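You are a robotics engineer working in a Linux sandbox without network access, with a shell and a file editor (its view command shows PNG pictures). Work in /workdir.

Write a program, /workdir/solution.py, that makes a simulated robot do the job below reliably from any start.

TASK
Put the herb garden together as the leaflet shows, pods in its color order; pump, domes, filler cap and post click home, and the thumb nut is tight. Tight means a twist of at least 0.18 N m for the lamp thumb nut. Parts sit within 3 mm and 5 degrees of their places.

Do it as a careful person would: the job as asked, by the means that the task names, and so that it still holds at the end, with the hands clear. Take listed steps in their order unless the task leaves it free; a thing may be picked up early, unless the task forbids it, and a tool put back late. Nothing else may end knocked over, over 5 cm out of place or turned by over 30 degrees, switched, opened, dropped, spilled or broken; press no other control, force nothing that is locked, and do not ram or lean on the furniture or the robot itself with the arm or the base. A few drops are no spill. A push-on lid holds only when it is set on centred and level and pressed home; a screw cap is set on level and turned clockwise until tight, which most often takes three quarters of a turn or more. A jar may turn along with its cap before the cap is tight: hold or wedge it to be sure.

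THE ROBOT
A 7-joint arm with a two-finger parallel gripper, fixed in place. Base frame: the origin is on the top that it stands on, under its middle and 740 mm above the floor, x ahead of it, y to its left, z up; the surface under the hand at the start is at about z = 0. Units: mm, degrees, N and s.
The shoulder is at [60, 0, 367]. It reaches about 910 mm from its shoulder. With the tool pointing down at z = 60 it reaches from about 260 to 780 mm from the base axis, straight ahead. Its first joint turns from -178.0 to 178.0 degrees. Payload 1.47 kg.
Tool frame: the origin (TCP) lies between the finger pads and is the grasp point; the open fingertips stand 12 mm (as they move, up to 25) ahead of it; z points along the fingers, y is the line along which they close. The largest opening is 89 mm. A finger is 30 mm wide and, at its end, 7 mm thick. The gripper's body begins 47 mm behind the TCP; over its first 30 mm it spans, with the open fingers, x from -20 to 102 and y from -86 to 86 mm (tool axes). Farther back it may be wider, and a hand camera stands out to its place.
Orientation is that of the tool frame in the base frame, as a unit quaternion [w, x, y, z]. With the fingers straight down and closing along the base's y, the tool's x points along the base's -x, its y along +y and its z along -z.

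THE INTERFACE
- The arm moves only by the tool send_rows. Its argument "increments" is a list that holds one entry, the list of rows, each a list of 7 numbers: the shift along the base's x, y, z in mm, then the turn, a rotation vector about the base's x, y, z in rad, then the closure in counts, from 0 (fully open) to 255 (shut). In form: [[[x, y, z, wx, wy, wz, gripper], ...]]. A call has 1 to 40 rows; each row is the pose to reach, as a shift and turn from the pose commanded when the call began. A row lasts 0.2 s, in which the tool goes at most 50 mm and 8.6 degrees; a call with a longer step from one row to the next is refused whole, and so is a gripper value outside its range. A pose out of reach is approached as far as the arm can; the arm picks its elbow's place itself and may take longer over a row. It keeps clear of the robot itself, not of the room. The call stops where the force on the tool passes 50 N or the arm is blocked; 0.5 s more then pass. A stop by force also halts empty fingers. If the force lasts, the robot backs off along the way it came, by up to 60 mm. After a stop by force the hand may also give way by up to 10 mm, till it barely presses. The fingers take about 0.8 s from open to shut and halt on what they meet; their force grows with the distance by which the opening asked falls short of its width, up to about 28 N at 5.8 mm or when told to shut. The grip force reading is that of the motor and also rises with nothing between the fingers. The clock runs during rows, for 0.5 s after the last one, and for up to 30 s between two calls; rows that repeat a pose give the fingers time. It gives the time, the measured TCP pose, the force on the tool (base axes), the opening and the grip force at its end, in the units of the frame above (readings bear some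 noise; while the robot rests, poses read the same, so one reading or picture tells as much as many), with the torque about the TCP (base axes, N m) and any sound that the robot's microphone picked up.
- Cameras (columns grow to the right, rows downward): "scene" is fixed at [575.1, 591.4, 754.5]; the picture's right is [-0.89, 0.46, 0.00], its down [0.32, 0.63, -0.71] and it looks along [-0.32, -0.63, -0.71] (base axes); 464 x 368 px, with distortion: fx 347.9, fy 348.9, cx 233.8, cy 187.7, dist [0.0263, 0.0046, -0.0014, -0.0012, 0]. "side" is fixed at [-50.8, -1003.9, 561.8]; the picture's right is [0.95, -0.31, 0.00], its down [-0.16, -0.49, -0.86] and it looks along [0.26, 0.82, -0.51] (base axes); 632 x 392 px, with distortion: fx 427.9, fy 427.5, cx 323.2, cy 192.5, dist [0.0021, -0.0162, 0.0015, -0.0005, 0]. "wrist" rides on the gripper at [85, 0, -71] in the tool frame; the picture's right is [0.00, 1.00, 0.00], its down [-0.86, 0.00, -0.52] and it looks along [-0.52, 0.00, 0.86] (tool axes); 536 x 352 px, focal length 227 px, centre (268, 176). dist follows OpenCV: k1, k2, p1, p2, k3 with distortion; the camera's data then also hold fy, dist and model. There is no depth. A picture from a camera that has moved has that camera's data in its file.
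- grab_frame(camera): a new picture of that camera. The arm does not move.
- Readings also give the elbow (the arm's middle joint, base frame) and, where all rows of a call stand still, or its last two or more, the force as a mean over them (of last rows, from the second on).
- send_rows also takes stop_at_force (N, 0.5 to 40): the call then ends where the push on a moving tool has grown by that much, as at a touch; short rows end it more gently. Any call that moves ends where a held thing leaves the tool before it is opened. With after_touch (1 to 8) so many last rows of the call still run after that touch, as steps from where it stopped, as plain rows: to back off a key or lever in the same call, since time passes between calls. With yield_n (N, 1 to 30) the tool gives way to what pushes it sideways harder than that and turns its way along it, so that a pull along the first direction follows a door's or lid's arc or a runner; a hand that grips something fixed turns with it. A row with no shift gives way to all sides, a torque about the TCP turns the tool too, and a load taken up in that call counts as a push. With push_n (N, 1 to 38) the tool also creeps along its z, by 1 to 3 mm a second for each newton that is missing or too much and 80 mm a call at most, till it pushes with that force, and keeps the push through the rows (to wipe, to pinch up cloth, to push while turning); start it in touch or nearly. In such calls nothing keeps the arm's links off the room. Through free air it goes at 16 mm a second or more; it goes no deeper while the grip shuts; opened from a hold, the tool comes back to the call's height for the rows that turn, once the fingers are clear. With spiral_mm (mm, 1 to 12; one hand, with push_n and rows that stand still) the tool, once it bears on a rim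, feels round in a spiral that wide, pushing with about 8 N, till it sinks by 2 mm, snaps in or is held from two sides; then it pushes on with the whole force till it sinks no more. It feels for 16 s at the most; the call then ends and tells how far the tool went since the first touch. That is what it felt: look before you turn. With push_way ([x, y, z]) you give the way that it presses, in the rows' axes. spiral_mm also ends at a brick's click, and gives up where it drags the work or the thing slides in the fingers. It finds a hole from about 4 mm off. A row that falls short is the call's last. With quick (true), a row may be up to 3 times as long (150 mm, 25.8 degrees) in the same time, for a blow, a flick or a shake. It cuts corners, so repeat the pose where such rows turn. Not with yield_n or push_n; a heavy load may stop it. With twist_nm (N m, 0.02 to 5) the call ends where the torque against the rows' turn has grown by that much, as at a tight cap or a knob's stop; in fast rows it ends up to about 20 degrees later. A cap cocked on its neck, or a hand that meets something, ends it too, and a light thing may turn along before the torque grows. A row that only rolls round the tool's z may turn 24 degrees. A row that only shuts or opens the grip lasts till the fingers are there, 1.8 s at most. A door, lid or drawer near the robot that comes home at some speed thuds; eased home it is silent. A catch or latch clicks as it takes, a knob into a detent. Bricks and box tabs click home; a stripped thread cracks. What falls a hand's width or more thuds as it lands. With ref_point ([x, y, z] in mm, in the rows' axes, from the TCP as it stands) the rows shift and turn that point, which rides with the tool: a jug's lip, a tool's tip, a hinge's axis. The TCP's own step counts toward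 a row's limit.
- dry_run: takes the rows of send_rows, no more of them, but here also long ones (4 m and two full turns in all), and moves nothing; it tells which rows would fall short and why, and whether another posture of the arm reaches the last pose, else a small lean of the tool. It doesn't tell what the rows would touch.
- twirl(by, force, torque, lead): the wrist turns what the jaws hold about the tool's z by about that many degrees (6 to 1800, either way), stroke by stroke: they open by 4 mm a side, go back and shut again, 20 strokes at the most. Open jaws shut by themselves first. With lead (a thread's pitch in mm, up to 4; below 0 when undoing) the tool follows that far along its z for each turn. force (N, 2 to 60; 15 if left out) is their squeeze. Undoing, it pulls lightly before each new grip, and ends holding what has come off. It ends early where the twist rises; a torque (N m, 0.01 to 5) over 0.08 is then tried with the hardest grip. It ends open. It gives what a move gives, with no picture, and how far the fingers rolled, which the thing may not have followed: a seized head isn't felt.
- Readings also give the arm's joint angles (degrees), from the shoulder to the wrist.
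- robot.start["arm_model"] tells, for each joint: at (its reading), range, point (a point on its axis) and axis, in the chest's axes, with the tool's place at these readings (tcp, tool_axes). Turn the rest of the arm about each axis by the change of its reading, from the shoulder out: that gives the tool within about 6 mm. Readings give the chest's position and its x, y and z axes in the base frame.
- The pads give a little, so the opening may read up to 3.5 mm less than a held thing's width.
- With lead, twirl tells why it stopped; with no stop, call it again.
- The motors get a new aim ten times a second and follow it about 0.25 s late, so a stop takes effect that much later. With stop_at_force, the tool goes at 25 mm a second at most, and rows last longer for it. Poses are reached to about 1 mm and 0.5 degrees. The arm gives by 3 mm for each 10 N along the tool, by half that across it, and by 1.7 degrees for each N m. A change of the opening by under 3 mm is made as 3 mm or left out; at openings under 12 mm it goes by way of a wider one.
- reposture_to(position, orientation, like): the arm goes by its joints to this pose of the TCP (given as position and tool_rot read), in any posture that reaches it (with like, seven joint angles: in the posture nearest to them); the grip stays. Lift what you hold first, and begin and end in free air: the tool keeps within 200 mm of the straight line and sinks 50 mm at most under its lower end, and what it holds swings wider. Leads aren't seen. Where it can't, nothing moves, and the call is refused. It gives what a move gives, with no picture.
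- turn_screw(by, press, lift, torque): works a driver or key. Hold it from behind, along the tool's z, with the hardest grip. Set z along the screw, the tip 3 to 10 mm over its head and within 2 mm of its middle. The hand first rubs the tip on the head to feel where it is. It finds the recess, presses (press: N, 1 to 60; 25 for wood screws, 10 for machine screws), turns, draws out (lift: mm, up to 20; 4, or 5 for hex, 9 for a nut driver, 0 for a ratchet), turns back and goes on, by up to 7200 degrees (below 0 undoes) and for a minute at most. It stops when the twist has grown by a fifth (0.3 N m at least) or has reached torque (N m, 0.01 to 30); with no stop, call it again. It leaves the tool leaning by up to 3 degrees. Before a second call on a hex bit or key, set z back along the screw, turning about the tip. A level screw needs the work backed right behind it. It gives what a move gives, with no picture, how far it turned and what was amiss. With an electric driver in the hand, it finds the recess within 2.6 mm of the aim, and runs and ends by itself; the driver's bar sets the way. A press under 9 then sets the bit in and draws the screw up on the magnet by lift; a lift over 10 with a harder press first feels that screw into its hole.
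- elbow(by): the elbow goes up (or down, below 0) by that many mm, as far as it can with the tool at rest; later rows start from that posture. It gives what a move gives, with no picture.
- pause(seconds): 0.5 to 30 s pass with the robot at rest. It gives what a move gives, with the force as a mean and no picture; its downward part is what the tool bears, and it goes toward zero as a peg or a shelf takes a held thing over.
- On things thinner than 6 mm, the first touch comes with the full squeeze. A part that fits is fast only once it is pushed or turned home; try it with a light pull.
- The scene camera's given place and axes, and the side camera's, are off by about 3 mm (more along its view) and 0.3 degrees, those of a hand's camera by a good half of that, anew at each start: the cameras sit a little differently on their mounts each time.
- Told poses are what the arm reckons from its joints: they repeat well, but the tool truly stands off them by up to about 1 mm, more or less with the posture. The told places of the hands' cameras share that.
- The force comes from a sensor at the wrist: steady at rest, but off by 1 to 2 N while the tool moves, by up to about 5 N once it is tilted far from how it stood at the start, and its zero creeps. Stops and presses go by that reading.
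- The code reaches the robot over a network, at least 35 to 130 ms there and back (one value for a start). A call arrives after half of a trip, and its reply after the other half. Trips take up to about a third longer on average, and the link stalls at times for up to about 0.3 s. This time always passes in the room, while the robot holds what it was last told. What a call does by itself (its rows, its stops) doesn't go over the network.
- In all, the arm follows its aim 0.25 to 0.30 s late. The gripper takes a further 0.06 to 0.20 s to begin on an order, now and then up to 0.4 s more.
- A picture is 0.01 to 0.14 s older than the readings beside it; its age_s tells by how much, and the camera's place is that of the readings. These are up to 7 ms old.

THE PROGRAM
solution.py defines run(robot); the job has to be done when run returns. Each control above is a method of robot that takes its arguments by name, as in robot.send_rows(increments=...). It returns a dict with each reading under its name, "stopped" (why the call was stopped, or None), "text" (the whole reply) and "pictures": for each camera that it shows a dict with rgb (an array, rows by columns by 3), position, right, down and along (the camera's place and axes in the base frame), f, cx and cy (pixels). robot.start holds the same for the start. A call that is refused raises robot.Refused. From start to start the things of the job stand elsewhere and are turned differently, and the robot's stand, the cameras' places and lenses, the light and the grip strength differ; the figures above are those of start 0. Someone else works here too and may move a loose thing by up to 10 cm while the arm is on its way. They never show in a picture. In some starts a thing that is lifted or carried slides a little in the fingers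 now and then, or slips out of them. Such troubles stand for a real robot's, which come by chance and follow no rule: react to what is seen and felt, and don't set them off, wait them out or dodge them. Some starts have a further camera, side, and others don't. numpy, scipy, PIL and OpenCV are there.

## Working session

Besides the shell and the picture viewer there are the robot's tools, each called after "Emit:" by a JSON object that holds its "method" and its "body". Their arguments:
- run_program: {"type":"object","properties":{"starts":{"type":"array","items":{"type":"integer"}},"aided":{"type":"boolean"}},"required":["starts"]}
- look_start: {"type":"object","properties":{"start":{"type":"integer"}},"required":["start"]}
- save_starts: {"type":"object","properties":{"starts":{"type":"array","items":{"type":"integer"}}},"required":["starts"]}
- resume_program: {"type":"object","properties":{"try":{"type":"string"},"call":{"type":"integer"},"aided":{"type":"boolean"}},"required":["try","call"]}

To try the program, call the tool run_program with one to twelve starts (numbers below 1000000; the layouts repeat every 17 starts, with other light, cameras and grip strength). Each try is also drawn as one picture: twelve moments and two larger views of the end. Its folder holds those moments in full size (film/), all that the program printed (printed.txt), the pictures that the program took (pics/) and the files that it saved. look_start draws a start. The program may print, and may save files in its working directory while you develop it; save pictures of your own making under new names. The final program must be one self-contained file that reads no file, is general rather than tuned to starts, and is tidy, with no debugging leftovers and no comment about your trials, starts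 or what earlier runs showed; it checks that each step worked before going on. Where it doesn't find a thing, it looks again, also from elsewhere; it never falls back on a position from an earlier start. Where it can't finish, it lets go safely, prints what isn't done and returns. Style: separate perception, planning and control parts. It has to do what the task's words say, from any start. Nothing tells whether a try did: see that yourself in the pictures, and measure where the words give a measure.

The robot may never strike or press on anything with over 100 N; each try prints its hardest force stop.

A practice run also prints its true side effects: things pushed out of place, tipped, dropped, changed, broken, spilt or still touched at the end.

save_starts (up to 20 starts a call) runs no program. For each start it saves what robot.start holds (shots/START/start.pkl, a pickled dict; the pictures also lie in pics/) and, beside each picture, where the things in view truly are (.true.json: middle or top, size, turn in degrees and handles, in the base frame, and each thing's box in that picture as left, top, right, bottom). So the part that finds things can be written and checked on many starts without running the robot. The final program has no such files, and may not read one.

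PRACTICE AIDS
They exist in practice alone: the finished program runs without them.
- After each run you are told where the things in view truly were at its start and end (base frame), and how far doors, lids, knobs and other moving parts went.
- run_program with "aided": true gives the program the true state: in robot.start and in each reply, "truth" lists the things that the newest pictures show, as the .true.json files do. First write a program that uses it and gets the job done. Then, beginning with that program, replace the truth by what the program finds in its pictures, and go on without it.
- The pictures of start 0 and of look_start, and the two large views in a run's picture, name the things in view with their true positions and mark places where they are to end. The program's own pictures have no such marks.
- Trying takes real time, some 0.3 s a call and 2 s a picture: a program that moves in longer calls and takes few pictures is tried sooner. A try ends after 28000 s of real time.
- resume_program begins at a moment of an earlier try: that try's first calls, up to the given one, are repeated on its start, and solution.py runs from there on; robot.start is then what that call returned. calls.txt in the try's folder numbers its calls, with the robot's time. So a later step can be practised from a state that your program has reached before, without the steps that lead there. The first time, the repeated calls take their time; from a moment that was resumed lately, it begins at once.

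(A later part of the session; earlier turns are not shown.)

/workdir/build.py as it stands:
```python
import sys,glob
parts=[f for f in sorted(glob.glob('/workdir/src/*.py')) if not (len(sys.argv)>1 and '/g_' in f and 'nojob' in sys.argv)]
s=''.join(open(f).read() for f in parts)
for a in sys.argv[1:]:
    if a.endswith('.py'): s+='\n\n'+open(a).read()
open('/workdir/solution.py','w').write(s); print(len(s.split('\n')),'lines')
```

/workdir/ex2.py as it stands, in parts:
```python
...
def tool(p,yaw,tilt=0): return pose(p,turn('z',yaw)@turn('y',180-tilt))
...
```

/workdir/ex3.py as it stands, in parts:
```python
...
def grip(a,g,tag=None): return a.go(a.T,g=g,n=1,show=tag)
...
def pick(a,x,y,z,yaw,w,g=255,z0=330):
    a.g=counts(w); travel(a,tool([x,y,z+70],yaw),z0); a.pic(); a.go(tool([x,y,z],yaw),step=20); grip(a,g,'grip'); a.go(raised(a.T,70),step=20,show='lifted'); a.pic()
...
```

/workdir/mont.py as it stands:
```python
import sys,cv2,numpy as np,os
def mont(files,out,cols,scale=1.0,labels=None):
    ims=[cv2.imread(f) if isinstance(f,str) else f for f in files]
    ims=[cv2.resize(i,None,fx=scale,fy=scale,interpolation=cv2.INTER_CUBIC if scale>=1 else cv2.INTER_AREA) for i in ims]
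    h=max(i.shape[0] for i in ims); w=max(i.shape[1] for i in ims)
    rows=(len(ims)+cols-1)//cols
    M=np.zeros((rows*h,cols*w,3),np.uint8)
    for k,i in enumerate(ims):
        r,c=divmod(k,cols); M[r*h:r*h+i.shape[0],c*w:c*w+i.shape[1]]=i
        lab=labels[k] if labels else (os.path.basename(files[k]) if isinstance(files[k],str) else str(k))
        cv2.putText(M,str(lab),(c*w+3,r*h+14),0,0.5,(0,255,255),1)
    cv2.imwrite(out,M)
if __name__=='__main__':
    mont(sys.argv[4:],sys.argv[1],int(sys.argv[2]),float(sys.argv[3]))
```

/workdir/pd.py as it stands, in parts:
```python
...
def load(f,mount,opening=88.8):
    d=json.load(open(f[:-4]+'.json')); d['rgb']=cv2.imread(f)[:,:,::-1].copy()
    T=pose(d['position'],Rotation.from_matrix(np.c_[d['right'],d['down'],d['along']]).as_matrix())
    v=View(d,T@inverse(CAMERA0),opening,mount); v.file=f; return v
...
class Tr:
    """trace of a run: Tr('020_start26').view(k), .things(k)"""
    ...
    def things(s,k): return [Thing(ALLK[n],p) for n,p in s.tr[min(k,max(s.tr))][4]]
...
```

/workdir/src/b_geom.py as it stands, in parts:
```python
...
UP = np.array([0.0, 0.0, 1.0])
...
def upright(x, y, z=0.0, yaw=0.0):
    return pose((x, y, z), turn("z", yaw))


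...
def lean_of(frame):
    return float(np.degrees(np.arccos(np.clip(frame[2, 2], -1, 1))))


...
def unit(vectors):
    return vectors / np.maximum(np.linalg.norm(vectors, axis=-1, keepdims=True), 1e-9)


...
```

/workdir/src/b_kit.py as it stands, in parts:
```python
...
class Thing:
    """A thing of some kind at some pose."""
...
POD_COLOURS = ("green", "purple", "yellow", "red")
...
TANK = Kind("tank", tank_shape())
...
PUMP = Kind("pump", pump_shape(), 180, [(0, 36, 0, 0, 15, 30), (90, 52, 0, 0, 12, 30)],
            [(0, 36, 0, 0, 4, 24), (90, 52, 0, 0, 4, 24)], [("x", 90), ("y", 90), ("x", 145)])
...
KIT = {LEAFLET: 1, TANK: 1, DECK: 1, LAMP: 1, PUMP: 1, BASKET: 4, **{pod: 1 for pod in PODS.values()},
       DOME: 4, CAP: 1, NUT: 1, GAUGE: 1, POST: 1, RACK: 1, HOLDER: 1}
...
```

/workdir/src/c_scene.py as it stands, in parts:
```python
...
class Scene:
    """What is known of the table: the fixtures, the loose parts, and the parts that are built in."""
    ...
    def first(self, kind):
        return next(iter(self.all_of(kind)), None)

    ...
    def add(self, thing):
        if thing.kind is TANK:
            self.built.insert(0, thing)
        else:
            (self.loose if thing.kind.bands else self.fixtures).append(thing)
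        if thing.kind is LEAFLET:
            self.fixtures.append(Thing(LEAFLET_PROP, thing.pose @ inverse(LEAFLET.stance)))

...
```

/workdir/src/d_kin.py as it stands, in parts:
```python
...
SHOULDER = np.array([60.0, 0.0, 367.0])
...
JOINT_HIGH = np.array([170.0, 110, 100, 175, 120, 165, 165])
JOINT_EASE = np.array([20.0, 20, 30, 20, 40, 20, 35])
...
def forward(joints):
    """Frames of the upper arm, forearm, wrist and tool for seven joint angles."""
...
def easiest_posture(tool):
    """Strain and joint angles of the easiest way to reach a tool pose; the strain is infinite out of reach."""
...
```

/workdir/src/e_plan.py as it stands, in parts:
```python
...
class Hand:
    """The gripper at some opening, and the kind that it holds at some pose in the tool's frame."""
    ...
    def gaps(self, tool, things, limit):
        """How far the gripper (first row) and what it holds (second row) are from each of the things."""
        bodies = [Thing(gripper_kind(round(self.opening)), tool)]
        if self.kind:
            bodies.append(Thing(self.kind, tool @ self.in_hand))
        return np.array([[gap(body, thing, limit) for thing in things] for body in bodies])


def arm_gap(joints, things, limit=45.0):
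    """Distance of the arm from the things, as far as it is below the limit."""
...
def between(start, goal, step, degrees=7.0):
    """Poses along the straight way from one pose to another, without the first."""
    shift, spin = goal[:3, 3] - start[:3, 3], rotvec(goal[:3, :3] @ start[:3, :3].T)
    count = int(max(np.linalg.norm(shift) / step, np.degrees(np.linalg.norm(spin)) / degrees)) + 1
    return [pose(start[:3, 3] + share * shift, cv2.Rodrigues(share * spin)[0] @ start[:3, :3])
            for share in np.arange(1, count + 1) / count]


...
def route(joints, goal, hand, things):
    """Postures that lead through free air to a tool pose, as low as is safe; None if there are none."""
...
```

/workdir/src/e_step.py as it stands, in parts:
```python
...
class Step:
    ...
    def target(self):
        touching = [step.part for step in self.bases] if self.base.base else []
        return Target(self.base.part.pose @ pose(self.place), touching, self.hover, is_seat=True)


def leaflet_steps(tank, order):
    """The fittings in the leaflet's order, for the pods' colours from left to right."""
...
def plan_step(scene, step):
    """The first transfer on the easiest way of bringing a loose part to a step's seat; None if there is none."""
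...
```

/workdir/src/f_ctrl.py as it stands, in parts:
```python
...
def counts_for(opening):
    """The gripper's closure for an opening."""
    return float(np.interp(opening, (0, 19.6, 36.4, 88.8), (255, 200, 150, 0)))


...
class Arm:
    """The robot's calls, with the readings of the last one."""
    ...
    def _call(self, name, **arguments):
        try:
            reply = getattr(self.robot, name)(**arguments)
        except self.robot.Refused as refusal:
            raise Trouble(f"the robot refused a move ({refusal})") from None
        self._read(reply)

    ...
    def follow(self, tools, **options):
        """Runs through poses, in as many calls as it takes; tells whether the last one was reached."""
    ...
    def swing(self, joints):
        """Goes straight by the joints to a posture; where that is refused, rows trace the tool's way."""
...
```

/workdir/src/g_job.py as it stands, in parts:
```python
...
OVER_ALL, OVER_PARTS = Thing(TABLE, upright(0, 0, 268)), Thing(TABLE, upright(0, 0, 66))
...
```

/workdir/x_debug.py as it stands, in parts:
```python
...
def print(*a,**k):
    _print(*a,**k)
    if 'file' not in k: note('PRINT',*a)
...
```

```bash
cd /workdir && cat src/d_kin.py; tail -5 runs/026_start41/calls.txt | cut -c1-250; grep -h "refused\|swing off" runs/026_start{35,39,40,41,43}/log.txt | cut -c1-160
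```

```text
# =============================================================================
# 3. Planning
# =============================================================================

# ---- The arm ----------------------------------------------------------------

SHOULDER = np.array([60.0, 0.0, 367.0])
UPPER_ARM, ELBOW_OFFSET = 293.0, 52.5
FOREARM, FOREARM_OFFSET = 342.5, 77.5
WRIST_OFFSET, WRIST_TO_TCP = 76.0, 247.0

# The joint ranges that plans keep to, and how near to their ends a joint begins to strain.
JOINT_LOW = np.array([-170.0, -100, -100, 42, -120, -8, -165])
JOINT_HIGH = np.array([170.0, 110, 100, 175, 120, 165, 165])
JOINT_EASE = np.array([20.0, 20, 30, 20, 40, 20, 35])


def dot(a, b):
    return (a * b).sum(axis=-1)


def tool_pose(place, yaw, tilt=0.0):
    """The tool pointing down with its camera looking along the yaw; a tilt swings the fingers that way."""
    return pose(place, turn("z", yaw) @ turn("y", 180 - tilt))


def forward(joints):
    """Frames of the upper arm, forearm, wrist and tool for seven joint angles."""
    q = joints
    upper = pose(SHOULDER, turn("z", q[0]) @ turn("y", q[1]) @ turn("z", q[2]))
    fore = upper @ pose((ELBOW_OFFSET, 0, UPPER_ARM), turn("y", q[3] - 180) @ turn("x", 180))
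    wrist = fore @ pose((FOREARM_OFFSET, 0, FOREARM), turn("z", q[4]) @ turn("y", -q[5]))
    return upper, fore, wrist, wrist @ pose((WRIST_OFFSET, 0, WRIST_TO_TCP), turn("z", q[6]))


def postures(tool):
    """Elbow-up ways to reach a tool pose: joint angles, swivels and elbow places, by the roll of the last joint."""
    tool_x, tool_y, tool_z = tool[:3, :3].T
    roll = np.radians(np.arange(-165.0, 166.0, 3.0))[:, None]
    offset = np.cos(roll) * tool_x - np.sin(roll) * tool_y
    hinge = -np.sin(roll) * tool_x - np.cos(roll) * tool_y
    reach = tool[:3, 3] - WRIST_TO_TCP * tool_z - WRIST_OFFSET * offset - SHOULDER
    length = np.linalg.norm(reach, axis=1)
    line = reach / length[:, None]
    by_sine = UPPER_ARM * FOREARM_OFFSET + ELBOW_OFFSET * FOREARM
    by_cosine = UPPER_ARM * FOREARM - ELBOW_OFFSET * FOREARM_OFFSET
    squares = UPPER_ARM ** 2 + ELBOW_OFFSET ** 2 + FOREARM ** 2 + FOREARM_OFFSET ** 2
    cosine = (squares - length ** 2) / (2 * np.hypot(by_sine, by_cosine))
    bend = np.arccos(np.clip(cosine, -1, 1)) - np.arctan2(by_sine, by_cosine)
    s, c = np.sin(bend), np.cos(bend)
    a = (UPPER_ARM + FOREARM_OFFSET * s - FOREARM * c) / length
    b = (ELBOW_OFFSET + FOREARM_OFFSET * c + FOREARM * s) / length
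    top = unit(UP - line[:, 2:] * line)
    side = np.cross(line, top)
    share = np.hypot(dot(top, hinge), dot(side, hinge))
    needed = (s * b - c * a) * dot(line, hinge) / ((c * b + s * a) * np.maximum(share, 1e-9))
    middle, spread = np.arctan2(dot(side, hinge), dot(top, hinge)), np.arccos(np.clip(needed, -1, 1))
    one, other = wrap(middle + spread, 2 * np.pi), wrap(middle - spread, 2 * np.pi)
    swivel = np.where(np.abs(one) < np.abs(other), one, other)
    out = np.cos(swivel)[:, None] * top + np.sin(swivel)[:, None] * side
    upper, across = a[:, None] * line + b[:, None] * out, b[:, None] * line - a[:, None] * out
    fore, fore_across = s[:, None] * across - c[:, None] * upper, c[:, None] * across + s[:, None] * upper
    sign = np.where(dot(upper[:, :2], across[:, :2]) >= 0, 1.0, -1.0)
    q1 = np.arctan2(sign * upper[:, 1], sign * upper[:, 0])
    q2 = sign * np.arccos(np.clip(upper[:, 2], -1, 1))
    pitch_axis = np.c_[-np.sin(q1), np.cos(q1), 0 * q1]
    q3 = np.arctan2(dot(across, pitch_axis), dot(across, np.cross(pitch_axis, upper)))
    q6 = np.arctan2(dot(offset, fore), fore @ tool_z)
    rolled = np.cos(q6)[:, None] * offset - np.sin(q6)[:, None] * tool_z
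    q5 = np.arctan2(dot(rolled, np.cross(fore, fore_across)), dot(rolled, fore_across))
    joints = np.degrees(np.c_[q1, q2, q3, np.pi - bend, q5, q6, roll])
    real = (np.abs(cosine) < 1) & (np.abs(needed) < 1)
    return joints[real], np.degrees(swivel[real]), (SHOULDER + UPPER_ARM * upper + ELBOW_OFFSET * across)[real]


def squeeze(room, ease):
    """Cost of having little room: 0 with as much as the ease, 1 with none, infinite with less."""
    return np.where(room < 0, np.inf, np.maximum(1 - room / ease, 0) ** 2)


def easiest_posture(tool):
    """Strain and joint angles of the easiest way to reach a tool pose; the strain is infinite out of reach."""
    joints, swivels, elbows = postures(tool)
    if not len(joints):
        return np.inf, None
    to_elbow, to_pole = (elbows - SHOULDER)[:, :2], POLE - SHOULDER[:2]
    nearest = np.clip(to_elbow @ to_pole / np.maximum(dot(to_elbow, to_elbow), 1), 0, 1)[:, None] * to_elbow
    strains = squeeze(np.minimum(joints - JOINT_LOW, JOINT_HIGH - joints), JOINT_EASE).sum(axis=1)
    strains += 1.5 * squeeze(np.linalg.norm(nearest - to_pole, axis=1) - 105, 60) + (swivels / 35) ** 2
    strains += (joints[:, 2] / 170) ** 2 + (joints[:, 4] / 140) ** 2
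    strains[np.abs(swivels) > 55] = np.inf
    return strains.min(), joints[strains.argmin()]


def arm_balls(joints):
    """Middles and radii of balls that cover the arm from the elbow to the gripper."""
    _, fore, wrist, _ = forward(joints)
    middles = np.vstack([carry(fore, [(0, 0, 0), (77, 0, 110), (77, 0, 190), (77, 0, 270)]),
                         carry(wrist, [(0, 0, 0), (76, 0, 0), (76, 0, 55)])])
    return middles, np.array([60, 48, 48, 48, 54, 50, 44])
57 124.6 s send_rows
58 125.4 s send_rows
59 126.8 s send_rows
60 129.8 s send_rows
61 135.0 s send_rows
[ 327  478]    refused it found no way there; nothing moved [-17.  62.   1.  53.  24.  40. 133.] [-38.  46.   1.  71.  -4.  95.  -6.]
[ 333  485]   swing off [-6.  0.  9.  0. -5.  0.  3.]
[ 398  556]   swing off [ 11.   0. -11.   0.  -1.  -0.   1.]
[ 513  693]   swing off [-10.   0.  10.  -0.   0.  -0.   0.]
[ 644  927]   swing off [-29.  -0.  29.  -0.  -1.   0.   0.]
[ 680  994]   swing off [-10.  -0.  11.   0.   1.  -0.  -1.]
[ 896 1375]   swing off [ 13.  -0. -14.  -0.   1.   0.  -1.]
[  76  186]   swing off [ 6.  0. -7. -0. -1.  0.  1.]
[ 389  534]   swing off [-16.   0.  16.  -0.   1.   0.  -0.]
[ 463  619]   swing off [-6. -0.  6.  0.  1. -0. -1.]
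[ 465  620]   swing off [ 8.  0. -8.  0. -0. -0.  0.]
[ 667  972]   swing off [-20.   0.  19.  -0.  -1.  -0.   1.]
[ 709 1048]   swing off [ 14.   0. -14.   0.  -0.  -0.   0.]
[ 560  819]   swing off [-8.  0.  8.  0. -1. -0.  1.]
[ 680 1040]   swing off [-6.  0.  6.  0.  0. -0.  0.]
[ 704 1067]   swing off [ 13.   0. -13.   0.   1.  -0.  -1.]
[ 107  209]    refused it found no way there; nothing moved [-54. -25.  55. 168.  38.  33. 151.] [-63. -17.  70. 171.  49.  22. 144.]
[ 110  210]   swing off [ 20.   7. -27.   2. -21.  -5.  14.]
[ 398  547]   swing off [-7.  0.  7. -0. -1. -0.  0.]
[ 526  727]   swing off [ 8.  0. -8.  0. -0. -0.  0.]
[ 721 1046]   swing off [10.  0. -9. -0. -1. -0.  1.]
[ 874 1341]    refused it found no way there; nothing moved [-14.  27. -19. 122.  16.  33. 137.] [-86. -53.   3. 161.   2.  73.   0.]
```

```bash
cd /workdir && cat src/c_perc.py
```

```text
# =============================================================================
# 2. Perception
# =============================================================================

# Each paint's range of hue (None: neutral), saturation and brightness.
PAINTS = {
    "white": (None, (-1, 0.17), (0.36, 2)),
    "grey": (None, (-1, 0.19), (0.11, 0.58)),
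    "dark": (None, (-1, 0.24), (0.05, 0.42)),
    "black": (None, (-1, 0.42), (-1, 0.21)),
    "metal": (None, (-1, 0.28), (0.15, 2)),
    "brown": (None, (-1, 2), (-1, 0.27)),
    "hole": (None, (-1, 2), (-1, 0.3)),
    "wood": ((24, 43), (0.3, 0.78), (0.1, 2)),
    "sky": ((160, 228), (0.05, 0.42), (0.36, 2)),
    "blue": ((205, 240), (0.45, 2), (0.12, 2)),
    "teal": ((155, 196), (0.3, 2), (0.12, 2)),
    "green": ((95, 148), (0.33, 2), (0.15, 2)),
    "purple": ((252, 310), (0.27, 2), (0.15, 2)),
    "yellow": ((43, 66), (0.58, 2), (0.25, 2)),
    "red": ((-14, 14), (0.42, 2), (0.2, 2)),
    "orange": ((14, 31), (0.63, 2), (0.25, 2)),
}
WOOD_TINT = np.array([1.29, 1.0, 0.64])


def within(values, low, high, softness):
    """1 well inside a range, 0 well outside of it."""
    return np.clip(np.minimum(values - low, high - values) / (2 * softness) + 0.5, 0, 1)


def paint_map(rgb, paint):
    """How well each pixel of a picture (values 0 to 1) fits a paint."""
    if paint == "print":    # white with fine lines all over it
        paper = paint_map(rgb, "white")
        lines = cv2.morphologyEx(rgb[..., 1], cv2.MORPH_BLACKHAT, np.ones((5, 5), np.uint8)) > 0.06
        inked = cv2.GaussianBlur(np.float32(lines) * cv2.dilate(paper, np.ones((5, 5), np.uint8)), (0, 0), 14)
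        return np.minimum(inked / 0.05, 1) * np.minimum(2 * cv2.GaussianBlur(paper, (0, 0), 4), 1)
    hue, saturation, value = cv2.split(cv2.cvtColor(rgb, cv2.COLOR_RGB2HSV))
    saturation = saturation * value / (value + 0.03)
    hues, saturations, values = PAINTS[paint]
    if hues is None:    # shade is bluish, so a cool tint counts for less
        fit, saturation = 1.0, saturation * (1 - 0.55 * within(hue, 150, 260, 15))
    else:
        half = (hues[1] - hues[0]) / 2
        fit = within(wrap(hue - hues[0] - half), -half, half, 3)
    return fit * within(saturation, *saturations, 0.04) * within(value, *values, 0.04)


class Mount:
    """What is learnt about the hand camera: how it sits against what it is told to, and its colour balance."""

    def __init__(self):
        self.error = np.zeros(6)
        self.balance = np.ones(3, np.float32)

    def balance_on_wood(self, pictures):
        """Takes the colour cast out, by the wooden top that fills much of the pictures."""
        pixels = np.vstack([np.asarray(picture["rgb"], np.float32)[::4, ::4].reshape(-1, 3) for picture in pictures])
        hue, saturation, value = cv2.cvtColor(pixels[None], cv2.COLOR_RGB2HSV)[0].T
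        wood = pixels[(hue > 15) & (hue < 50) & (saturation > 0.35) & (value > 50)]
        if len(wood) > 500:
            self.balance = np.clip(WOOD_TINT / np.median(wood / wood[:, 1:2], axis=0), 0.8, 1.25).astype(np.float32)


class View:
    """One picture of the hand camera, with the gripper as it stood."""

    def __init__(self, picture, tool, opening, mount):
        axes = np.c_[picture["right"], picture["down"], picture["along"]]
        self.told = pose(picture["position"], Rotation.from_matrix(axes).as_matrix())
        self.focal, self.centre = picture["f"], np.array([picture["cx"], picture["cy"]]) - 0.5
        self.rgb = np.minimum(np.asarray(picture["rgb"], np.float32) / 255 * mount.balance, 1)
        self.lab = cv2.GaussianBlur(cv2.cvtColor(self.rgb, cv2.COLOR_RGB2Lab), (0, 0), 0.6)
        self.size = np.array(self.rgb.shape[1::-1])
        self.tool, self.mount = tool, mount
        self.gripper = Thing(gripper_kind(round(opening)), tool)
        self.framed = np.zeros(self.rgb.shape[:2], bool)
        self.framed[2:-16, 2:-2] = True
        self.open = self.framed & ~self._covered()
        self.maps = {}

    @property
    def camera(self):
        return self.told @ nudge(self.mount.error)

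    @property
    def eye(self):
        return self.camera[:3, 3]

    def _covered(self):
        """Mask of the pixels that show the gripper."""
        width, height = self.size
        columns, rows = np.meshgrid(np.arange(0, width, 2) + 0.5, np.arange(0, height, 2) + 0.5)
        rays = np.c_[(np.c_[columns.ravel(), rows.ravel()] - self.centre) / self.focal, np.ones(rows.size)]
        back = inverse(self.tool) @ self.camera
        covered = self.gripper.kind.shape.hides(carry(back, 400 * rays), carry(back, 25 * rays), 1.0)
        return cv2.resize(covered.reshape(rows.shape).astype(np.uint8), (width, height), None, 0, 0, 0).astype(bool)

    def project(self, points):
        camera = self.camera
        local = (np.asarray(points) - camera[:3, 3]) @ camera[:3, :3]
        return self.focal * local[..., :2] / np.maximum(local[..., 2:], 1e-3) + self.centre

    def index(self, points):
        """Row and column of the pixels that show the points; those outside fall on the masked border."""
        pixels = np.clip(self.project(points) + 0.5, 0, self.size - 1).astype(np.int32)
        return pixels[..., 1], pixels[..., 0]

    def shows(self, points):
        return self.open[self.index(points)]

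    def fit_of(self, paints):
        """How well each pixel fits any of the paints; 0 where the gripper is."""
        if paints not in self.maps:
            self.maps[paints] = np.max([paint_map(self.rgb, paint) for paint in paints], axis=0) * self.open
        return self.maps[paints]

    def sample(self, image, pixels):
        pixels = pixels.astype(np.float32)
        return cv2.remap(image, pixels[..., 0], pixels[..., 1], cv2.INTER_CUBIC, borderMode=cv2.BORDER_REPLICATE)


# ---- Measuring a pose by edges ----------------------------------------------

def hidden_by(things, target, points, eye):
    """Which of the points on a target some of the things hide from the eye."""
    hidden = np.zeros(len(points), bool)
    way = target.middle - eye
    for thing in things:
        nearest = eye + np.clip((thing.middle - eye) @ way / (way @ way), 0, 1) * way
        if np.linalg.norm(thing.middle - nearest) < thing.kind.radius + target.kind.radius:
            hidden |= thing.hides(points, eye, -0.3 if thing is target else 0.3)
    return hidden


class Edges:
    """A thing's edge points as one view should show them, and the picture's edges near each."""

    def __init__(self, view, thing, others, on_gripper=False):
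        camera = view.camera
        eye = camera[:3, 3]
        points, tangents = thing.kind.shape.outline(carry(inverse(thing.pose), eye))
        points, tangents = carry(thing.pose, points), tangents @ thing.pose[:3, :3].T
        depth = (points - eye) @ camera[:3, 2]
        along = view.project(points + tangents) - view.project(points)
        keep = (depth > 30) & (np.linalg.norm(along, axis=1) * depth > 0.25 * view.focal)
        keep &= view.framed[view.index(points)]
        if not on_gripper:
            behind = keep & ~view.shows(points)
            keep[behind] = (depth[behind] < 135) & ~view.gripper.hides(points[behind], eye, -1.5)
        keep[keep] = ~hidden_by([thing, *(other for other in others if other is not thing)], thing, points[keep], eye)
        self.view, self.points, self.tangents = view, points[keep], tangents[keep]
        self.pixels, self.along = view.project(self.points), unit(along[keep])
        self.normals = np.c_[-self.along[:, 1], self.along[:, 0]]
        local = np.c_[view.focal * self.normals, -(self.normals * (self.pixels - view.centre)).sum(axis=1)]
        self.slopes = (local / depth[keep, None]) @ camera[:3, :3].T

    def gains(self, frame):
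        """Pixels that each point moves across its edge for each mm and degree along and about a frame's axes."""
        moments = np.cross(self.points - frame[:3, 3], self.slopes)
        return np.c_[self.slopes @ frame[:3, :3], np.radians(moments @ frame[:3, :3])]

    def marks(self, reach):
        """Offsets (pixels) and strengths (0 to 1) of the picture's edges across each point."""
        steps = np.arange(-reach - 1, reach + 1.1, 0.5)
        if not len(self.points):
            return np.zeros((2, 0, len(steps) - 4))
        line = self.pixels[:, None] + steps[:, None] * self.normals[:, None]
        left, middle, right = (self.view.sample(self.view.lab, line + s * self.along[:, None]) for s in (-1, 0, 1))
        mean = (left + middle + right) / 3
        across = np.linalg.norm(mean[:, 2:] - mean[:, :-2], axis=2)
        along = np.linalg.norm(right - left, axis=2)[:, 2:-2] / 2
        before, here, after = across[:, :-2], across[:, 1:-1] + 1e-6, across[:, 2:]
        offsets = steps[2:-2] + 0.25 * np.clip((after - before) / np.maximum(2 * here - before - after, 1e-6), -1, 1)
        strongest = cv2.dilate(here, np.ones((1, 11), np.uint8))
        strength = here ** 2 / (here ** 2 + 2.0 ** 2) * np.clip(1 - (along / here) ** 2, 0, 1)
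        strength *= np.minimum(2.5 * here / strongest, 1) ** 2
        return offsets, strength * ((here >= after) & (here > before))


def nearest_marks(edges, width):
    """Offset and weight of the picture's edge that each point belongs to."""
    offsets, strengths = (np.vstack(part) for part in zip(*(e.marks(3) for e in edges)))
    weights = strengths * np.exp(-0.5 * (offsets / width) ** 2)
    best = np.arange(len(weights)), weights.argmax(axis=1)
    return offsets[best], weights[best]


def best_shift(edges, frame, doubt):
    """Tries a grid of motions within the doubt; gives the one that lies best on edges and the grid's steps."""
    gains = np.vstack([e.gains(frame) for e in edges])
    gain = np.sqrt((gains ** 2).mean(axis=0)) * 1.5
    counts = np.minimum(np.floor(gain * doubt / 0.8), 8).astype(int)
    counts[np.argsort(gain * doubt)[:3]] = 0
    steps = doubt / np.maximum(counts, 1)
    grid = np.array(list(itertools.product(*(np.arange(-n, n + 1) for n in counts)))) * steps
    moves = grid @ gains.T
    reach = int(min(np.abs(moves).max() + 2, 40))
    width = max(0.7, 0.5 * (gain * steps * (counts > 0)).max())
    strengths = np.vstack([e.marks(reach)[1] for e in edges])
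    spread = np.zeros_like(strengths)
    for shift in range(-int(5 * width), int(5 * width) + 1):
        spread = np.maximum(spread, np.roll(strengths, shift, axis=1) * np.exp(-0.5 * (shift / 2 / width) ** 2))
    columns = np.clip(np.round(2 * (moves + reach)), 0, spread.shape[1] - 1).astype(int)
    scores = spread[np.arange(len(gains)), columns].mean(axis=1)
    scores -= 0.02 * ((grid / np.maximum(doubt, 1e-9)) ** 2).sum(axis=1)
    return grid[scores.argmax()], np.where(counts > 0, steps, doubt), width


class Fit:
    """How a model lies on the pictures: the share of its edge points that met an edge, their number, and
    how far (mm) the frame's origin may be off."""

    def __init__(self, support=0.0, count=0, spread=np.inf):
        self.support, self.count, self.spread = support, count, spread


def align(things, views, others, frame, doubt):
    """Moves a rigid group of things onto the pictures' edges.

    doubt tells how far (mm, degrees) the group may be off along and about the frame's axes.
    """
    doubt, moved = np.array(doubt, float), np.zeros(6)
    starts = [thing.pose for thing in things]

    def edges_after(motion):
        for thing, start in zip(things, starts):
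            thing.pose = frame @ nudge(motion) @ inverse(frame) @ start
        return [Edges(view, thing, [*things, *others]) for view in views for thing in things]

    left, width = doubt, np.inf
    for _ in range(3):
        edges = edges_after(moved)
        if sum(len(e.points) for e in edges) < 8:
            return Fit()
        if width > 0.7:
            shift, left, width = best_shift(edges, frame @ pose(moved[:3]), left)
            moved = moved + shift
    stiffness = np.diag((0.6 / np.maximum(doubt, 1e-4)) ** 2)
    for width in (1.2, 0.8, 0.6):
        edges = edges_after(moved)
        if sum(len(e.points) for e in edges) < 8:
            return Fit()
        gains = np.vstack([e.gains(frame @ pose(moved[:3])) for e in edges])
        offsets, weights = nearest_marks(edges, width)
        normal = gains.T @ (gains * weights[:, None]) + stiffness
        moved = moved + np.linalg.solve(normal, gains.T @ (weights * offsets) - stiffness @ moved)
    edges_after(moved)
    return Fit(weights.mean(), len(weights), 0.5 * np.sqrt(np.linalg.eigvalsh(np.linalg.inv(normal)[:3, :3]).max()))


def likeness_of(thing, view, others):
    """A kind that has a thing's edges exactly where a view shows them, in the tool's frame. The edges that
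    other things hide stay as they are modelled."""
    edges, shape = Edges(view, thing, []), Shape().box(0, 0, 0, 0)
    offsets, weights = nearest_marks([edges], 1.0)
    hidden = hidden_by(others, thing, edges.points, view.eye)
    points = edges.points + edges.slopes * (offsets * ~hidden / (edges.slopes ** 2).sum(axis=1))[:, None]
    keep = hidden | (weights > 0.25)
    shape.edge(carry(inverse(view.tool), points[keep]), edges.tangents[keep] @ view.tool[:3, :3])
    return Kind(thing.kind.name, shape)


def level_frame(thing):
    return pose(thing.middle)


def level_doubt(thing, shift, degrees):
    """Doubt about a thing that rests on something level; a standing round one has no turn to find."""
    spins = thing.kind.period == 0 and abs(thing.pose[2, 2]) > 0.9
    return shift, shift, 0, 0, 0, 0 if spins else degrees


def calibrate(mount, things, views, others):
    """Finds the camera's mounting error from the open fingers and from things that many views show."""
    prior = np.r_[0.2 / np.array([2, 2, 2.5, 0.25, 0.25, 0.25]), np.full(3 * len(things), 0.02)]
    for width, finger_width in ((2.5, 0), (1.5, 0), (1.0, 0), (0.7, 0), (0.7, 2), (0.6, 1.2), (0.6, 0.8), (0.6, 0.6)):
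        sights = [(Edges(view, thing, others), width, number) for number, thing in enumerate(things) for view in views]
        if finger_width:
            sights += [(Edges(view, Thing(OPEN_FINGERS, view.tool), [], True), finger_width, None) for view in views[::2]]
        normal, pull = np.diag(prior ** 2), -prior ** 2 * np.r_[mount.error, np.zeros(3 * len(things))]
        for edges, reach, number in sights:
            gains = np.zeros((len(edges.points), len(prior)))
            gains[:, :6] = -edges.gains(edges.view.camera)
            if number is not None:
                gains[:, 6 + 3 * number:9 + 3 * number] = edges.gains(level_frame(things[number]))[:, (0, 1, 5)]
            offsets, weights = nearest_marks([edges], reach)
            normal, pull = normal + gains.T @ (gains * weights[:, None]), pull + gains.T @ (weights * offsets)
        step = np.linalg.solve(normal, pull)
        mount.error = mount.error + step[:6]
        for thing, (x, y, yaw) in zip(things, step[6:].reshape(-1, 3)):
            frame = level_frame(thing)
            thing.pose = frame @ upright(x, y, 0, yaw) @ inverse(frame) @ thing.pose


# ---- Finding things by their paint ------------------------------------------

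def painted_part(kind):
    """The kind with its painted solids only."""
    shape = Shape()
    shape.boxes = [box for box in kind.shape.boxes if box[-1]]
    shape.cones = [cone for cone in kind.shape.cones if cone[-1]]
    return Kind(kind.name, shape)


class Template:
    """A kind at rest, with its middle over the origin: spots that show its paints, and spots round it that don't."""

    def __init__(self, kind, rest):
        painted, rng = painted_part(kind), np.random.default_rng(0)
        middle = carry(rest, painted.middle)
        self.kind, self.rest = kind, shifted(rest, (-middle[0], -middle[1], 0))
        self.middle, self.radius = np.array([0, 0, middle[2]]), painted.radius
        self.period = kind.period if abs(rest[2, 2]) > 0.99 else 360
        thing = Thing(painted, self.rest)
        points, paints = painted.shape.skin(np.clip(self.radius / 16, 2.5, 9))
        keep = np.ones(len(points), bool)
        for x, y, radius, _ in kind.shape.bores:
            keep &= np.hypot(points[:, 0] - x, points[:, 1] - y) > radius + 2
        points, paints = carry(self.rest, points[keep]), paints[keep]
        nudges = 1.2 * np.array([(1, 0, 0), (-1, 0, 0), (0, 1, 0), (0, -1, 0)])
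        on_top = ~thing.hides(points, 1e5 * UP) & np.all([self._over(thing, points + n) for n in nudges], axis=0)

        def some(spots, count):
            return spots[rng.permutation(len(spots))[:count]]

        tops = [paint for paint in sorted(set(paints[on_top])) if (paints[on_top] == paint).sum() > 1]
        self.paints = tuple(sorted(set(paints)))
        self.groups = [((paint,), some(points[on_top & (paints == paint)], 30), 0.55 / len(tops)) for paint in tops]
        self.groups.append((self.paints, some(self.middle + 0.9 * (points - self.middle), 40), 0.45))
        margin = max(9, self.radius / 8)
        around = points[rng.integers(len(points), size=3000)] + rng.uniform(-margin, margin, (3000, 3)) * (1, 1, 0)
        around = around[(thing.distance(around) > 0.4 * margin) & ~self._over(thing, around)]
        slants = [turn("z", heading) @ (250, 0, 500) for heading in range(0, 360, 45)]
        backed = np.sum([thing.hides(around - slant, around + slant) for slant in slants], axis=0)
        around = around[backed <= np.median(backed)]
        self.groups.append((tuple(tops), some(around, 50), -0.6))
        if kind.shape.bores:
            mouths = carry(self.rest, [(x, y, z) for x, y, _, z in kind.shape.bores])
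            rims = [(x, y, z) + (radius + 3) * turn("z", heading)[:, 0]
                    for x, y, radius, z in kind.shape.bores for heading in range(0, 360, 60)]
            self.groups += [(tuple(tops), mouths, -0.25), (tuple(tops), carry(self.rest, rims), 0.25)]
        self.width = float(np.ptp(points[:, :2], axis=0).min())

    @staticmethod
    def _over(thing, points):
        """Which points lie over or under the thing."""
        return thing.hides(points * (1, 1, 0) - 5 * UP, 1e5 * UP, 0.0)

    def pose_at(self, place, yaw):
        return pose(place, turn("z", yaw)) @ self.rest

    def sights(self, places, views, others):
        """For each view: the places at which it may show the thing, and how much it counts there."""
        result, middles = [], places + self.middle
        for view in views:
            eye = view.eye
            if self.radius > 60:
                near = unit(middles - eye) @ view.camera[:3, 2] > 0.5
            else:
                near = view.shows(middles)
                for thing in others:
                    near[near] = ~thing.hides(middles[near], eye)
            if near.any():
                result.append((view, near, (300 / np.linalg.norm(middles[near] - eye, axis=1)) ** 3))
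        return result

    def match(self, places, yaw, sights, groups=None):
        """How well the views' colours fit the thing at each of the places; about 0.8 for a true one."""
        score = np.zeros(len(places))
        for paints, spots, share in groups or self.groups:
            fitting, shown = np.full(len(places), 0.005 if share < 0 else 0.0), np.full(len(places), 0.01)
            for view, near, weight in sights:
                index = view.index(places[near, None] + spots @ turn("z", yaw).T)
                fitting[near] += weight * view.fit_of(paints)[index].mean(axis=1)
                shown[near] += weight * view.open[index].mean(axis=1)
            score += share * fitting / shown
        return score

    def proposals(self, views, others, places, step, count):
        """The best matches among a grid of places, as (match, pose)."""
        core = self.middle + 0.2 * self.width * np.array([(1, 0, 0), (-1, 0, 0), (0, 1, 0), (0, -1, 0), (0, 0, 0)])
        places = places[self.match(places, 0, self.sights(places, views, []), [(self.paints, core, 1.0)]) > 0.25]
        sights = self.sights(places, views, others)
        turn_step = float(np.clip(np.degrees(1.6 * step / self.radius), 6, 20))
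        yaws = np.arange(0, self.period or 1, turn_step)
        matches = np.array([self.match(places, yaw, sights) for yaw in yaws])
        found = []
        while matches.size and len(found) < count and matches.max() > 0.2:
            row, column = np.unravel_index(matches.argmax(), matches.shape)
            found.append(self._sharpen(places[column], yaws[row], step, turn_step, views, others))
            close = np.linalg.norm(places - places[column], axis=1) < 0.6 * self.width
            matches[np.ix_(np.abs(wrap(yaws - yaws[row], self.period or 360)) < 40, close)] = 0
        return found

    def _sharpen(self, place, yaw, step, turn_step, views, others):
        shifts = np.linspace(-step, step, 5)
        places = place + np.array([(x, y, 0) for x in shifts for y in shifts])
        sights = self.sights(places, views, others)
        yaws = yaw + np.linspace(-turn_step, turn_step, 5) if self.period else [0.0]
        matches = np.array([self.match(places, one, sights) for one in yaws])
        row, column = np.unravel_index(matches.argmax(), matches.shape)
        return matches.max(), self.pose_at(places[column], yaws[row])


@functools.lru_cache(maxsize=None)
def template_of(kind, rest=0):
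    return Template(kind, kind.rests[rest])


class Sighting:
    """A thing that the pictures may show, and how good the evidence is."""

    def __init__(self, thing, match, fit):
        self.thing, self.match, self.fit = thing, match, fit
        self.score = match + fit.support


def grid_of(centre, radius, step):
    """Level grid of places round a centre."""
    line = span(-radius, radius, step)
    grid = np.stack(np.meshgrid(line, line, [0.0]), axis=-1).reshape(-1, 3)
    return centre + grid[np.hypot(grid[:, 0], grid[:, 1]) <= radius]


def views_of(thing, views):
    return [view for view in views if view.shows(carry(thing.pose, thing.kind.skin[::7])).any()]


def search(template, views, others, centre, radius, count, footing):
    """Sightings of a kind at rest within a radius of a centre, best first. footing turns a level grid into
    the places on which the thing may rest."""
    step = float(np.clip(template.width / 8, 3.5, 16))
    places = footing(grid_of(np.multiply(centre, (1, 1, 0)), radius, step))
    sightings = []
    for match, frame in template.proposals(views, others, places, step, count):
        thing = Thing(template.kind, frame)
        doubt = level_doubt(thing, max(1.5 * step, template.radius / 5), 8)
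        sightings.append(Sighting(thing, match, align([thing], views_of(thing, views), others, level_frame(thing), doubt)))
    return sorted(sightings, key=lambda sighting: -sighting.score)
```

```bash
cd /workdir && cat > t41.py <<'E'
exec(open('/workdir/pd.py').read())
def scene_at(T,k):
    outline,_=pickle.load(open(T.d+'/scene.pkl','rb')); sc=Scene(outline)
    for t in T.things(k):
        if t.kind in KIT: sc.add(t)
    return sc
T=Tr('026_start41'); k=max(T.tr); print(k); sc=scene_at(T,k)
steps=leaflet_steps(sc.first(TANK),POD_COLOURS)
pump=Thing(PUMP,steps[0].target.pose); sc.built.append(pump); steps[0].part=pump
t=T.tr[k][2]; print(t[:3,3],easiest_posture(t),lean_of(t))
tr=plan_step(sc,steps[1]); goal=tr.pick.way_in[-1]; print(goal[:3,3],easiest_posture(goal),len(tr.pick.way_in))
for z in (112,120,135):
  start=t.copy(); start[:3,3]+=(-5.1+.3,-1.8-.7,0); start[2,3]=z; j=easiest_posture(start)[1]; print(z,j)
  h=Hand(tr.grip.wide); th=[*sc.things,OVER_PARTS]
  g=h.gaps(start,th,25)[0]; print([(x.kind.name,round(v,1)) for x,v in zip(th,g) if v<25],arm_gap(j,th))
  print(route(j,goal,h,th))
print(h.gaps(goal,th,25).min(),arm_gap(easiest_posture(goal)[1],th))
E
python3 t41.py
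```

```text
18
[266.9 -93.3 145.5] (np.float64(1.772484938143837), array([ 12.43, -35.47, -51.69, 174.58, -45.97,  38.78,   3.  ])) 179.67595843339743
[247.31 134.17 109.43] (np.float64(0.13906216174745387), array([ -7.49,  -0.95,  35.77, 160.59,  17.93,  40.76,  15.  ])) 1
112 [-70.74 -23.84  63.31 174.62  54.26  26.76 -63.  ]
[('table', np.float64(21.1))] 33.07552221609197
[array([-27.77, -22.14,   2.98, 173.09,   2.96,  28.95, -30.  ]), array([ 23.19,  -9.91,   4.11, 160.19,  14.94,  50.03,  18.  ]), array([ -7.49,  -0.95,  35.77, 160.59,  17.93,  40.76,  15.  ])]
120 [ 17.7  -27.89 -61.42 174.8  -53.2   30.43   6.  ]
[] 30.02423856504268
[array([-27.77, -22.14,   2.98, 173.09,   2.96,  28.95, -30.  ]), array([ 23.19,  -9.91,   4.11, 160.19,  14.94,  50.03,  18.  ]), array([ -7.49,  -0.95,  35.77, 160.59,  17.93,  40.76,  15.  ])]
135 [ 16.03 -35.35 -59.09 174.68 -52.87  38.06   6.  ]
[] 26.7058701800793
[array([-27.77, -22.14,   2.98, 173.09,   2.96,  28.95, -30.  ]), array([ 23.19,  -9.91,   4.11, 160.19,  14.94,  50.03,  18.  ]), array([ -7.49,  -0.95,  35.77, 160.59,  17.93,  40.76,  15.  ])]
14.84381724742562 45.0
```

```bash
cd /workdir && cat > solution.py <<'E'
def run(robot):
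    s=robot.start
    print(s['position'],s['tool_rot'],s['joint angles'],s['gripper_width'])
    print([ (j['range']) for j in s['arm_model']['joints']] if isinstance(s.get('arm_model'),dict) and 'joints' in s['arm_model'] else s.get('arm_model'))
E
```

```text
(no output)
```

Emit:
{"method": "resume_program", "body": {"try": "026_start41", "call": 61}}

```text
start 41: the program ran to its end; ended at 135 s after 0 calls; force stops 0; side effects: none; picture: runs/027_start41/film.png
truly, at the start (base frame, mm): herb garden tank middle [287.0, -93.0, 44.0], turned -88.0 degrees; planting deck middle [240.0, 169.0, 18.0], turned -3.0 degrees; grow basket middle [247.0, -313.0, 29.0], turned -91.0 degrees; basil seed pod middle [144.0, -401.0, 32.0], turned 59.0 degrees; grow basket middle [208.0, -634.0, 29.0], turned 100.0 degrees; chive seed pod middle [481.0, -461.0, 32.0], turned -76.0 degrees; grow basket middle [117.0, -187.0, 29.0], turned -46.0 degrees; dill seed pod middle [381.0, -624.0, 32.0], turned 76.0 degrees; grow basket middle [412.0, -517.0, 29.0], turned -113.0 degrees; thyme seed pod middle [127.0, -282.0, 32.0], turned -117.0 degrees; water gauge middle [423.0, -380.0, 57.0], turned -79.0 degrees; grow lamp middle [446.0, -121.0, 12.0], turned -92.0 degrees; water pump middle [50.0, -409.0, 20.0], turned -119.0 degrees; grow dome middle [158.0, 322.0, 19.0], turned 104.0 degrees; grow dome middle [237.0, 354.0, 19.0], turned 74.0 degrees; grow dome middle [514.0, 243.0, 19.0], turned -127.0 degrees
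truly, at the end (base frame, mm): herb garden tank middle [284.0, -95.0, 44.0], turned -86.0 degrees; planting deck middle [240.0, 169.0, 18.0], turned -3.0 degrees; grow basket middle [247.0, -313.0, 29.0], turned -91.0 degrees; basil seed pod middle [144.0, -401.0, 32.0], turned 59.0 degrees; grow basket middle [208.0, -634.0, 29.0], turned 100.0 degrees; chive seed pod middle [481.0, -461.0, 32.0], turned -76.0 degrees; grow basket middle [117.0, -187.0, 29.0], turned -46.0 degrees; dill seed pod middle [381.0, -624.0, 32.0], turned 76.0 degrees; grow basket middle [412.0, -517.0, 29.0], turned -113.0 degrees; thyme seed pod middle [127.0, -282.0, 32.0], turned -117.0 degrees; water gauge middle [423.0, -380.0, 57.0], turned -79.0 degrees; grow lamp middle [446.0, -121.0, 12.0], turned -92.0 degrees; water pump middle [263.0, -96.0, 31.0], turned 94.0 degrees; grow dome middle [237.0, 354.0, 19.0], turned 74.0 degrees; grow dome middle [514.0, 243.0, 19.0], turned -127.0 degrees; grow dome middle [309.0, 306.0, 19.0], turned -83.0 degrees
[262.5, -96.2, 110.4] [-0.002, 0.999, 0.034, 0.0] [-92.4, 32.4, 83.0, 156.8, 117.5, -36.5, -137.4] 28.0
{'at': [-72.04, 7.65, -3.99, 111.13, 0.69, 61.15, 103.74], 'range': [[-175.0, 175.0], [-116.0, 118.0], [-175.0, 175.0], [-3.0, 181.0], [-175.0, 175.0], [-95.0, 178.0], [-175.0, 175.0]], 'point': [[60.0, 0.0, 0.0], [60.0, 0.0, 0.0], [72.0, -37.1, 290.4], [84.5, -87.6, 283.5], [165.3, -415.3, 186.6], [165.3, -415.3, 186.6], [183.4, -489.3, 89.8]], 'axis': [[0.0, 0.0, 1.0], [0.9513, 0.3083, 0.0], [0.041, -0.1266, 0.9911], [0.9703, 0.2419, -0.0093], [0.2077, -0.8517, -0.4811], [0.9717, 0.2362, 0.0013], [0.0017, -0.0013, -1.0]], 'slides': [False, False, False, False, False, False, False], 'tcp': [183.7, -489.5, -60.0], 'tool_axes': [[-1.0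, 0.0013, -0.0017], [0.0013, 1.0, -0.0013], [0.0017, -0.0013, -1.0]]}
```

```bash
cd /workdir && cat > x_e.py <<'E'
def run(robot):
    arm=Arm(robot); arm.closure=counts_for(28)
    def sw():
        j=arm.joints; f=forward(j); W=f[2][:3,3]-SHOULDER; E=f[1][:3,3]-SHOULDER; l=unit(W); top=unit(UP-l[2]*l); e=E-(E@l)*l
        return np.degrees(np.arctan2(e@np.cross(l,top),e@top))
    def show(t): print(t,np.round(arm.tool[:3,3]),np.round(arm.joints).astype(int).tolist(),'elb',np.round(forward(arm.joints)[1][:3,3]),'sw %.0f'%sw(),arm.stopped)
    show('start'); t0=arm.tool.copy()
    arm._call('elbow',by=300); show('elbow')
    arm._call('elbow',by=300); show('elbow')
    def at(z): t=t0.copy(); t[2,3]=z; return t
    for z in (60,110,145,60,145):
        arm.follow(between(arm.tool,at(z),10)); show('z')
    arm._call('elbow',by=300); show('elbow')
    JOINT_HIGH[3]=180.5; JOINT_EASE[3]=8
    for yaw in (0,180):
        t=at(145)@upright(0,0,0,yaw); s,j=easiest_posture(t); print(s,np.round(j))
        try: arm.swing(j)
        except Trouble as e: print(e)
        show('swing')
        for z in (100,60,110,145):
            arm.follow(between(arm.tool,at(z)@upright(0,0,0,yaw),10)); show('z')
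E
python3 build.py x_e.py
```

```text
2504 lines
```

Emit:
{"method": "resume_program", "body": {"try": "026_start41", "call": 61}}

```text
start 41: the program ran to its end; ended at 172 s after 20 calls; force stops 3, the hardest at 68 N; side effects: none; picture: runs/028_start41/film.png
truly, at the start (base frame, mm): herb garden tank middle [287.0, -93.0, 44.0], turned -88.0 degrees; planting deck middle [240.0, 169.0, 18.0], turned -3.0 degrees; grow basket middle [247.0, -313.0, 29.0], turned -91.0 degrees; basil seed pod middle [144.0, -401.0, 32.0], turned 59.0 degrees; grow basket middle [208.0, -634.0, 29.0], turned 100.0 degrees; chive seed pod middle [481.0, -461.0, 32.0], turned -76.0 degrees; grow basket middle [117.0, -187.0, 29.0], turned -46.0 degrees; dill seed pod middle [381.0, -624.0, 32.0], turned 76.0 degrees; grow basket middle [412.0, -517.0, 29.0], turned -113.0 degrees; thyme seed pod middle [127.0, -282.0, 32.0], turned -117.0 degrees; water gauge middle [423.0, -380.0, 57.0], turned -79.0 degrees; grow lamp middle [446.0, -121.0, 12.0], turned -92.0 degrees; water pump middle [50.0, -409.0, 20.0], turned -119.0 degrees; grow dome middle [158.0, 322.0, 19.0], turned 104.0 degrees; grow dome middle [237.0, 354.0, 19.0], turned 74.0 degrees; grow dome middle [514.0, 243.0, 19.0], turned -127.0 degrees
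truly, at the end (base frame, mm): herb garden tank middle [284.0, -95.0, 44.0], turned -86.0 degrees; planting deck middle [240.0, 169.0, 18.0], turned -3.0 degrees; grow basket middle [247.0, -313.0, 29.0], turned -91.0 degrees; basil seed pod middle [144.0, -401.0, 32.0], turned 59.0 degrees; grow basket middle [208.0, -634.0, 29.0], turned 100.0 degrees; chive seed pod middle [481.0, -461.0, 32.0], turned -76.0 degrees; grow basket middle [117.0, -187.0, 29.0], turned -46.0 degrees; dill seed pod middle [381.0, -624.0, 32.0], turned 76.0 degrees; grow basket middle [412.0, -517.0, 29.0], turned -113.0 degrees; thyme seed pod middle [127.0, -282.0, 32.0], turned -117.0 degrees; water gauge middle [423.0, -380.0, 57.0], turned -79.0 degrees; grow lamp middle [446.0, -121.0, 12.0], turned -92.0 degrees; water pump middle [263.0, -96.0, 31.0], turned 94.0 degrees; grow dome middle [237.0, 354.0, 19.0], turned 74.0 degrees; grow dome middle [514.0, 243.0, 19.0], turned -127.0 degrees; grow dome middle [309.0, 306.0, 19.0], turned -83.0 degrees
start [262. -96. 110.] [-92, 32, 83, 157, 118, -36, -137] elb [ 105. -164.  611.] sw 32 None
elbow [262. -96. 110.] [-82, 19, 69, 153, 138, -26, -159] elb [ 124. -104.  638.] sw 17 None
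elbow [262. -96. 110.] [-82, 19, 69, 153, 138, -26, -159] elb [ 124. -105.  638.] sw 18 None
z [262. -95.  67.] [-59, 22, 48, 156, 119, -18, -137] elb [ 166. -100.  626.] sw 16 stopped in row 1: the force on the tool passed its limit at 68 N (the readings are from after the stop); the commanded pose is now the measured one
z [263. -96. 110.] [-82, 20, 70, 153, 136, -27, -157] elb [ 124. -108.  637.] sw 18 None
z [262. -96. 145.] [-102, 23, 91, 152, 139, -35, -160] elb [  87. -121.  638.] sw 23 None
z [262. -97.  66.] [-66, 24, 56, 158, 111, -22, -129] elb [ 160. -117.  622.] sw 21 stopped in row 9: the force on the tool passed its limit at 50 N (the readings are from after the stop); the commanded pose is now the measured one
z [262. -97. 146.] [-103, 26, 93, 154, 133, -38, -153] elb [  82. -137.  630.] sw 27 None
elbow [262. -96. 145.] [-101, 17, 87, 151, 147, -32, -169] elb [ 95. -96. 647.] sw 17 None
0.4278488300537962 [-26. -27.   0. 178.   1.  30. -30.]
swing [262. -96. 145.] [-25, -28, 0, 178, 0, 30, -30] elb [-20.  38. 651.] sw 0 None
z [263. -96. 100.] [-24, -10, -1, 178, 1, 12, -30] elb [ 59.  -1. 665.] sw 0 None
z [263. -98.  66.] [-27, 4, 1, 176, 0, 0, -29] elb [126. -32. 655.] sw 0 None
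z [262. -94.  78.] [-32, -2, 9, 177, 7, 5, -35] elb [102. -16. 661.] sw -0 stopped in row 3: the held thing left the tool; the commanded pose is now the measured one
z [262. -96. 145.] [-31, -28, 8, 178, 8, 30, -35] elb [-13.  52. 651.] sw -4 None
0.636080559355853 [-36. -28.  16. 177.  15.  31. 141.]
swing [262. -96. 146.] [-37, -28, 17, 178, 16, 31, 140] elb [ -7.  70. 649.] sw -8 None
z [263. -96.  99.] [-39, -10, 19, 177, 16, 13, 140] elb [ 68.  15. 664.] sw -3 None
z [263. -95.  66.] [-32, 4, 4, 176, -5, 0, 154] elb [123. -34. 656.] sw 0 stopped in row 4: the force on the tool passed its limit at 50 N (the readings are from after the stop); the commanded pose is now the measured one
z [263. -97. 110.] [-44, -15, 26, 177, 23, 18, 136] elb [ 54.  38. 662.] sw -7 None
z [263. -96. 145.] [-42, -29, 25, 177, 23, 32, 136] elb [  1.  83. 647.] sw -12 None
```

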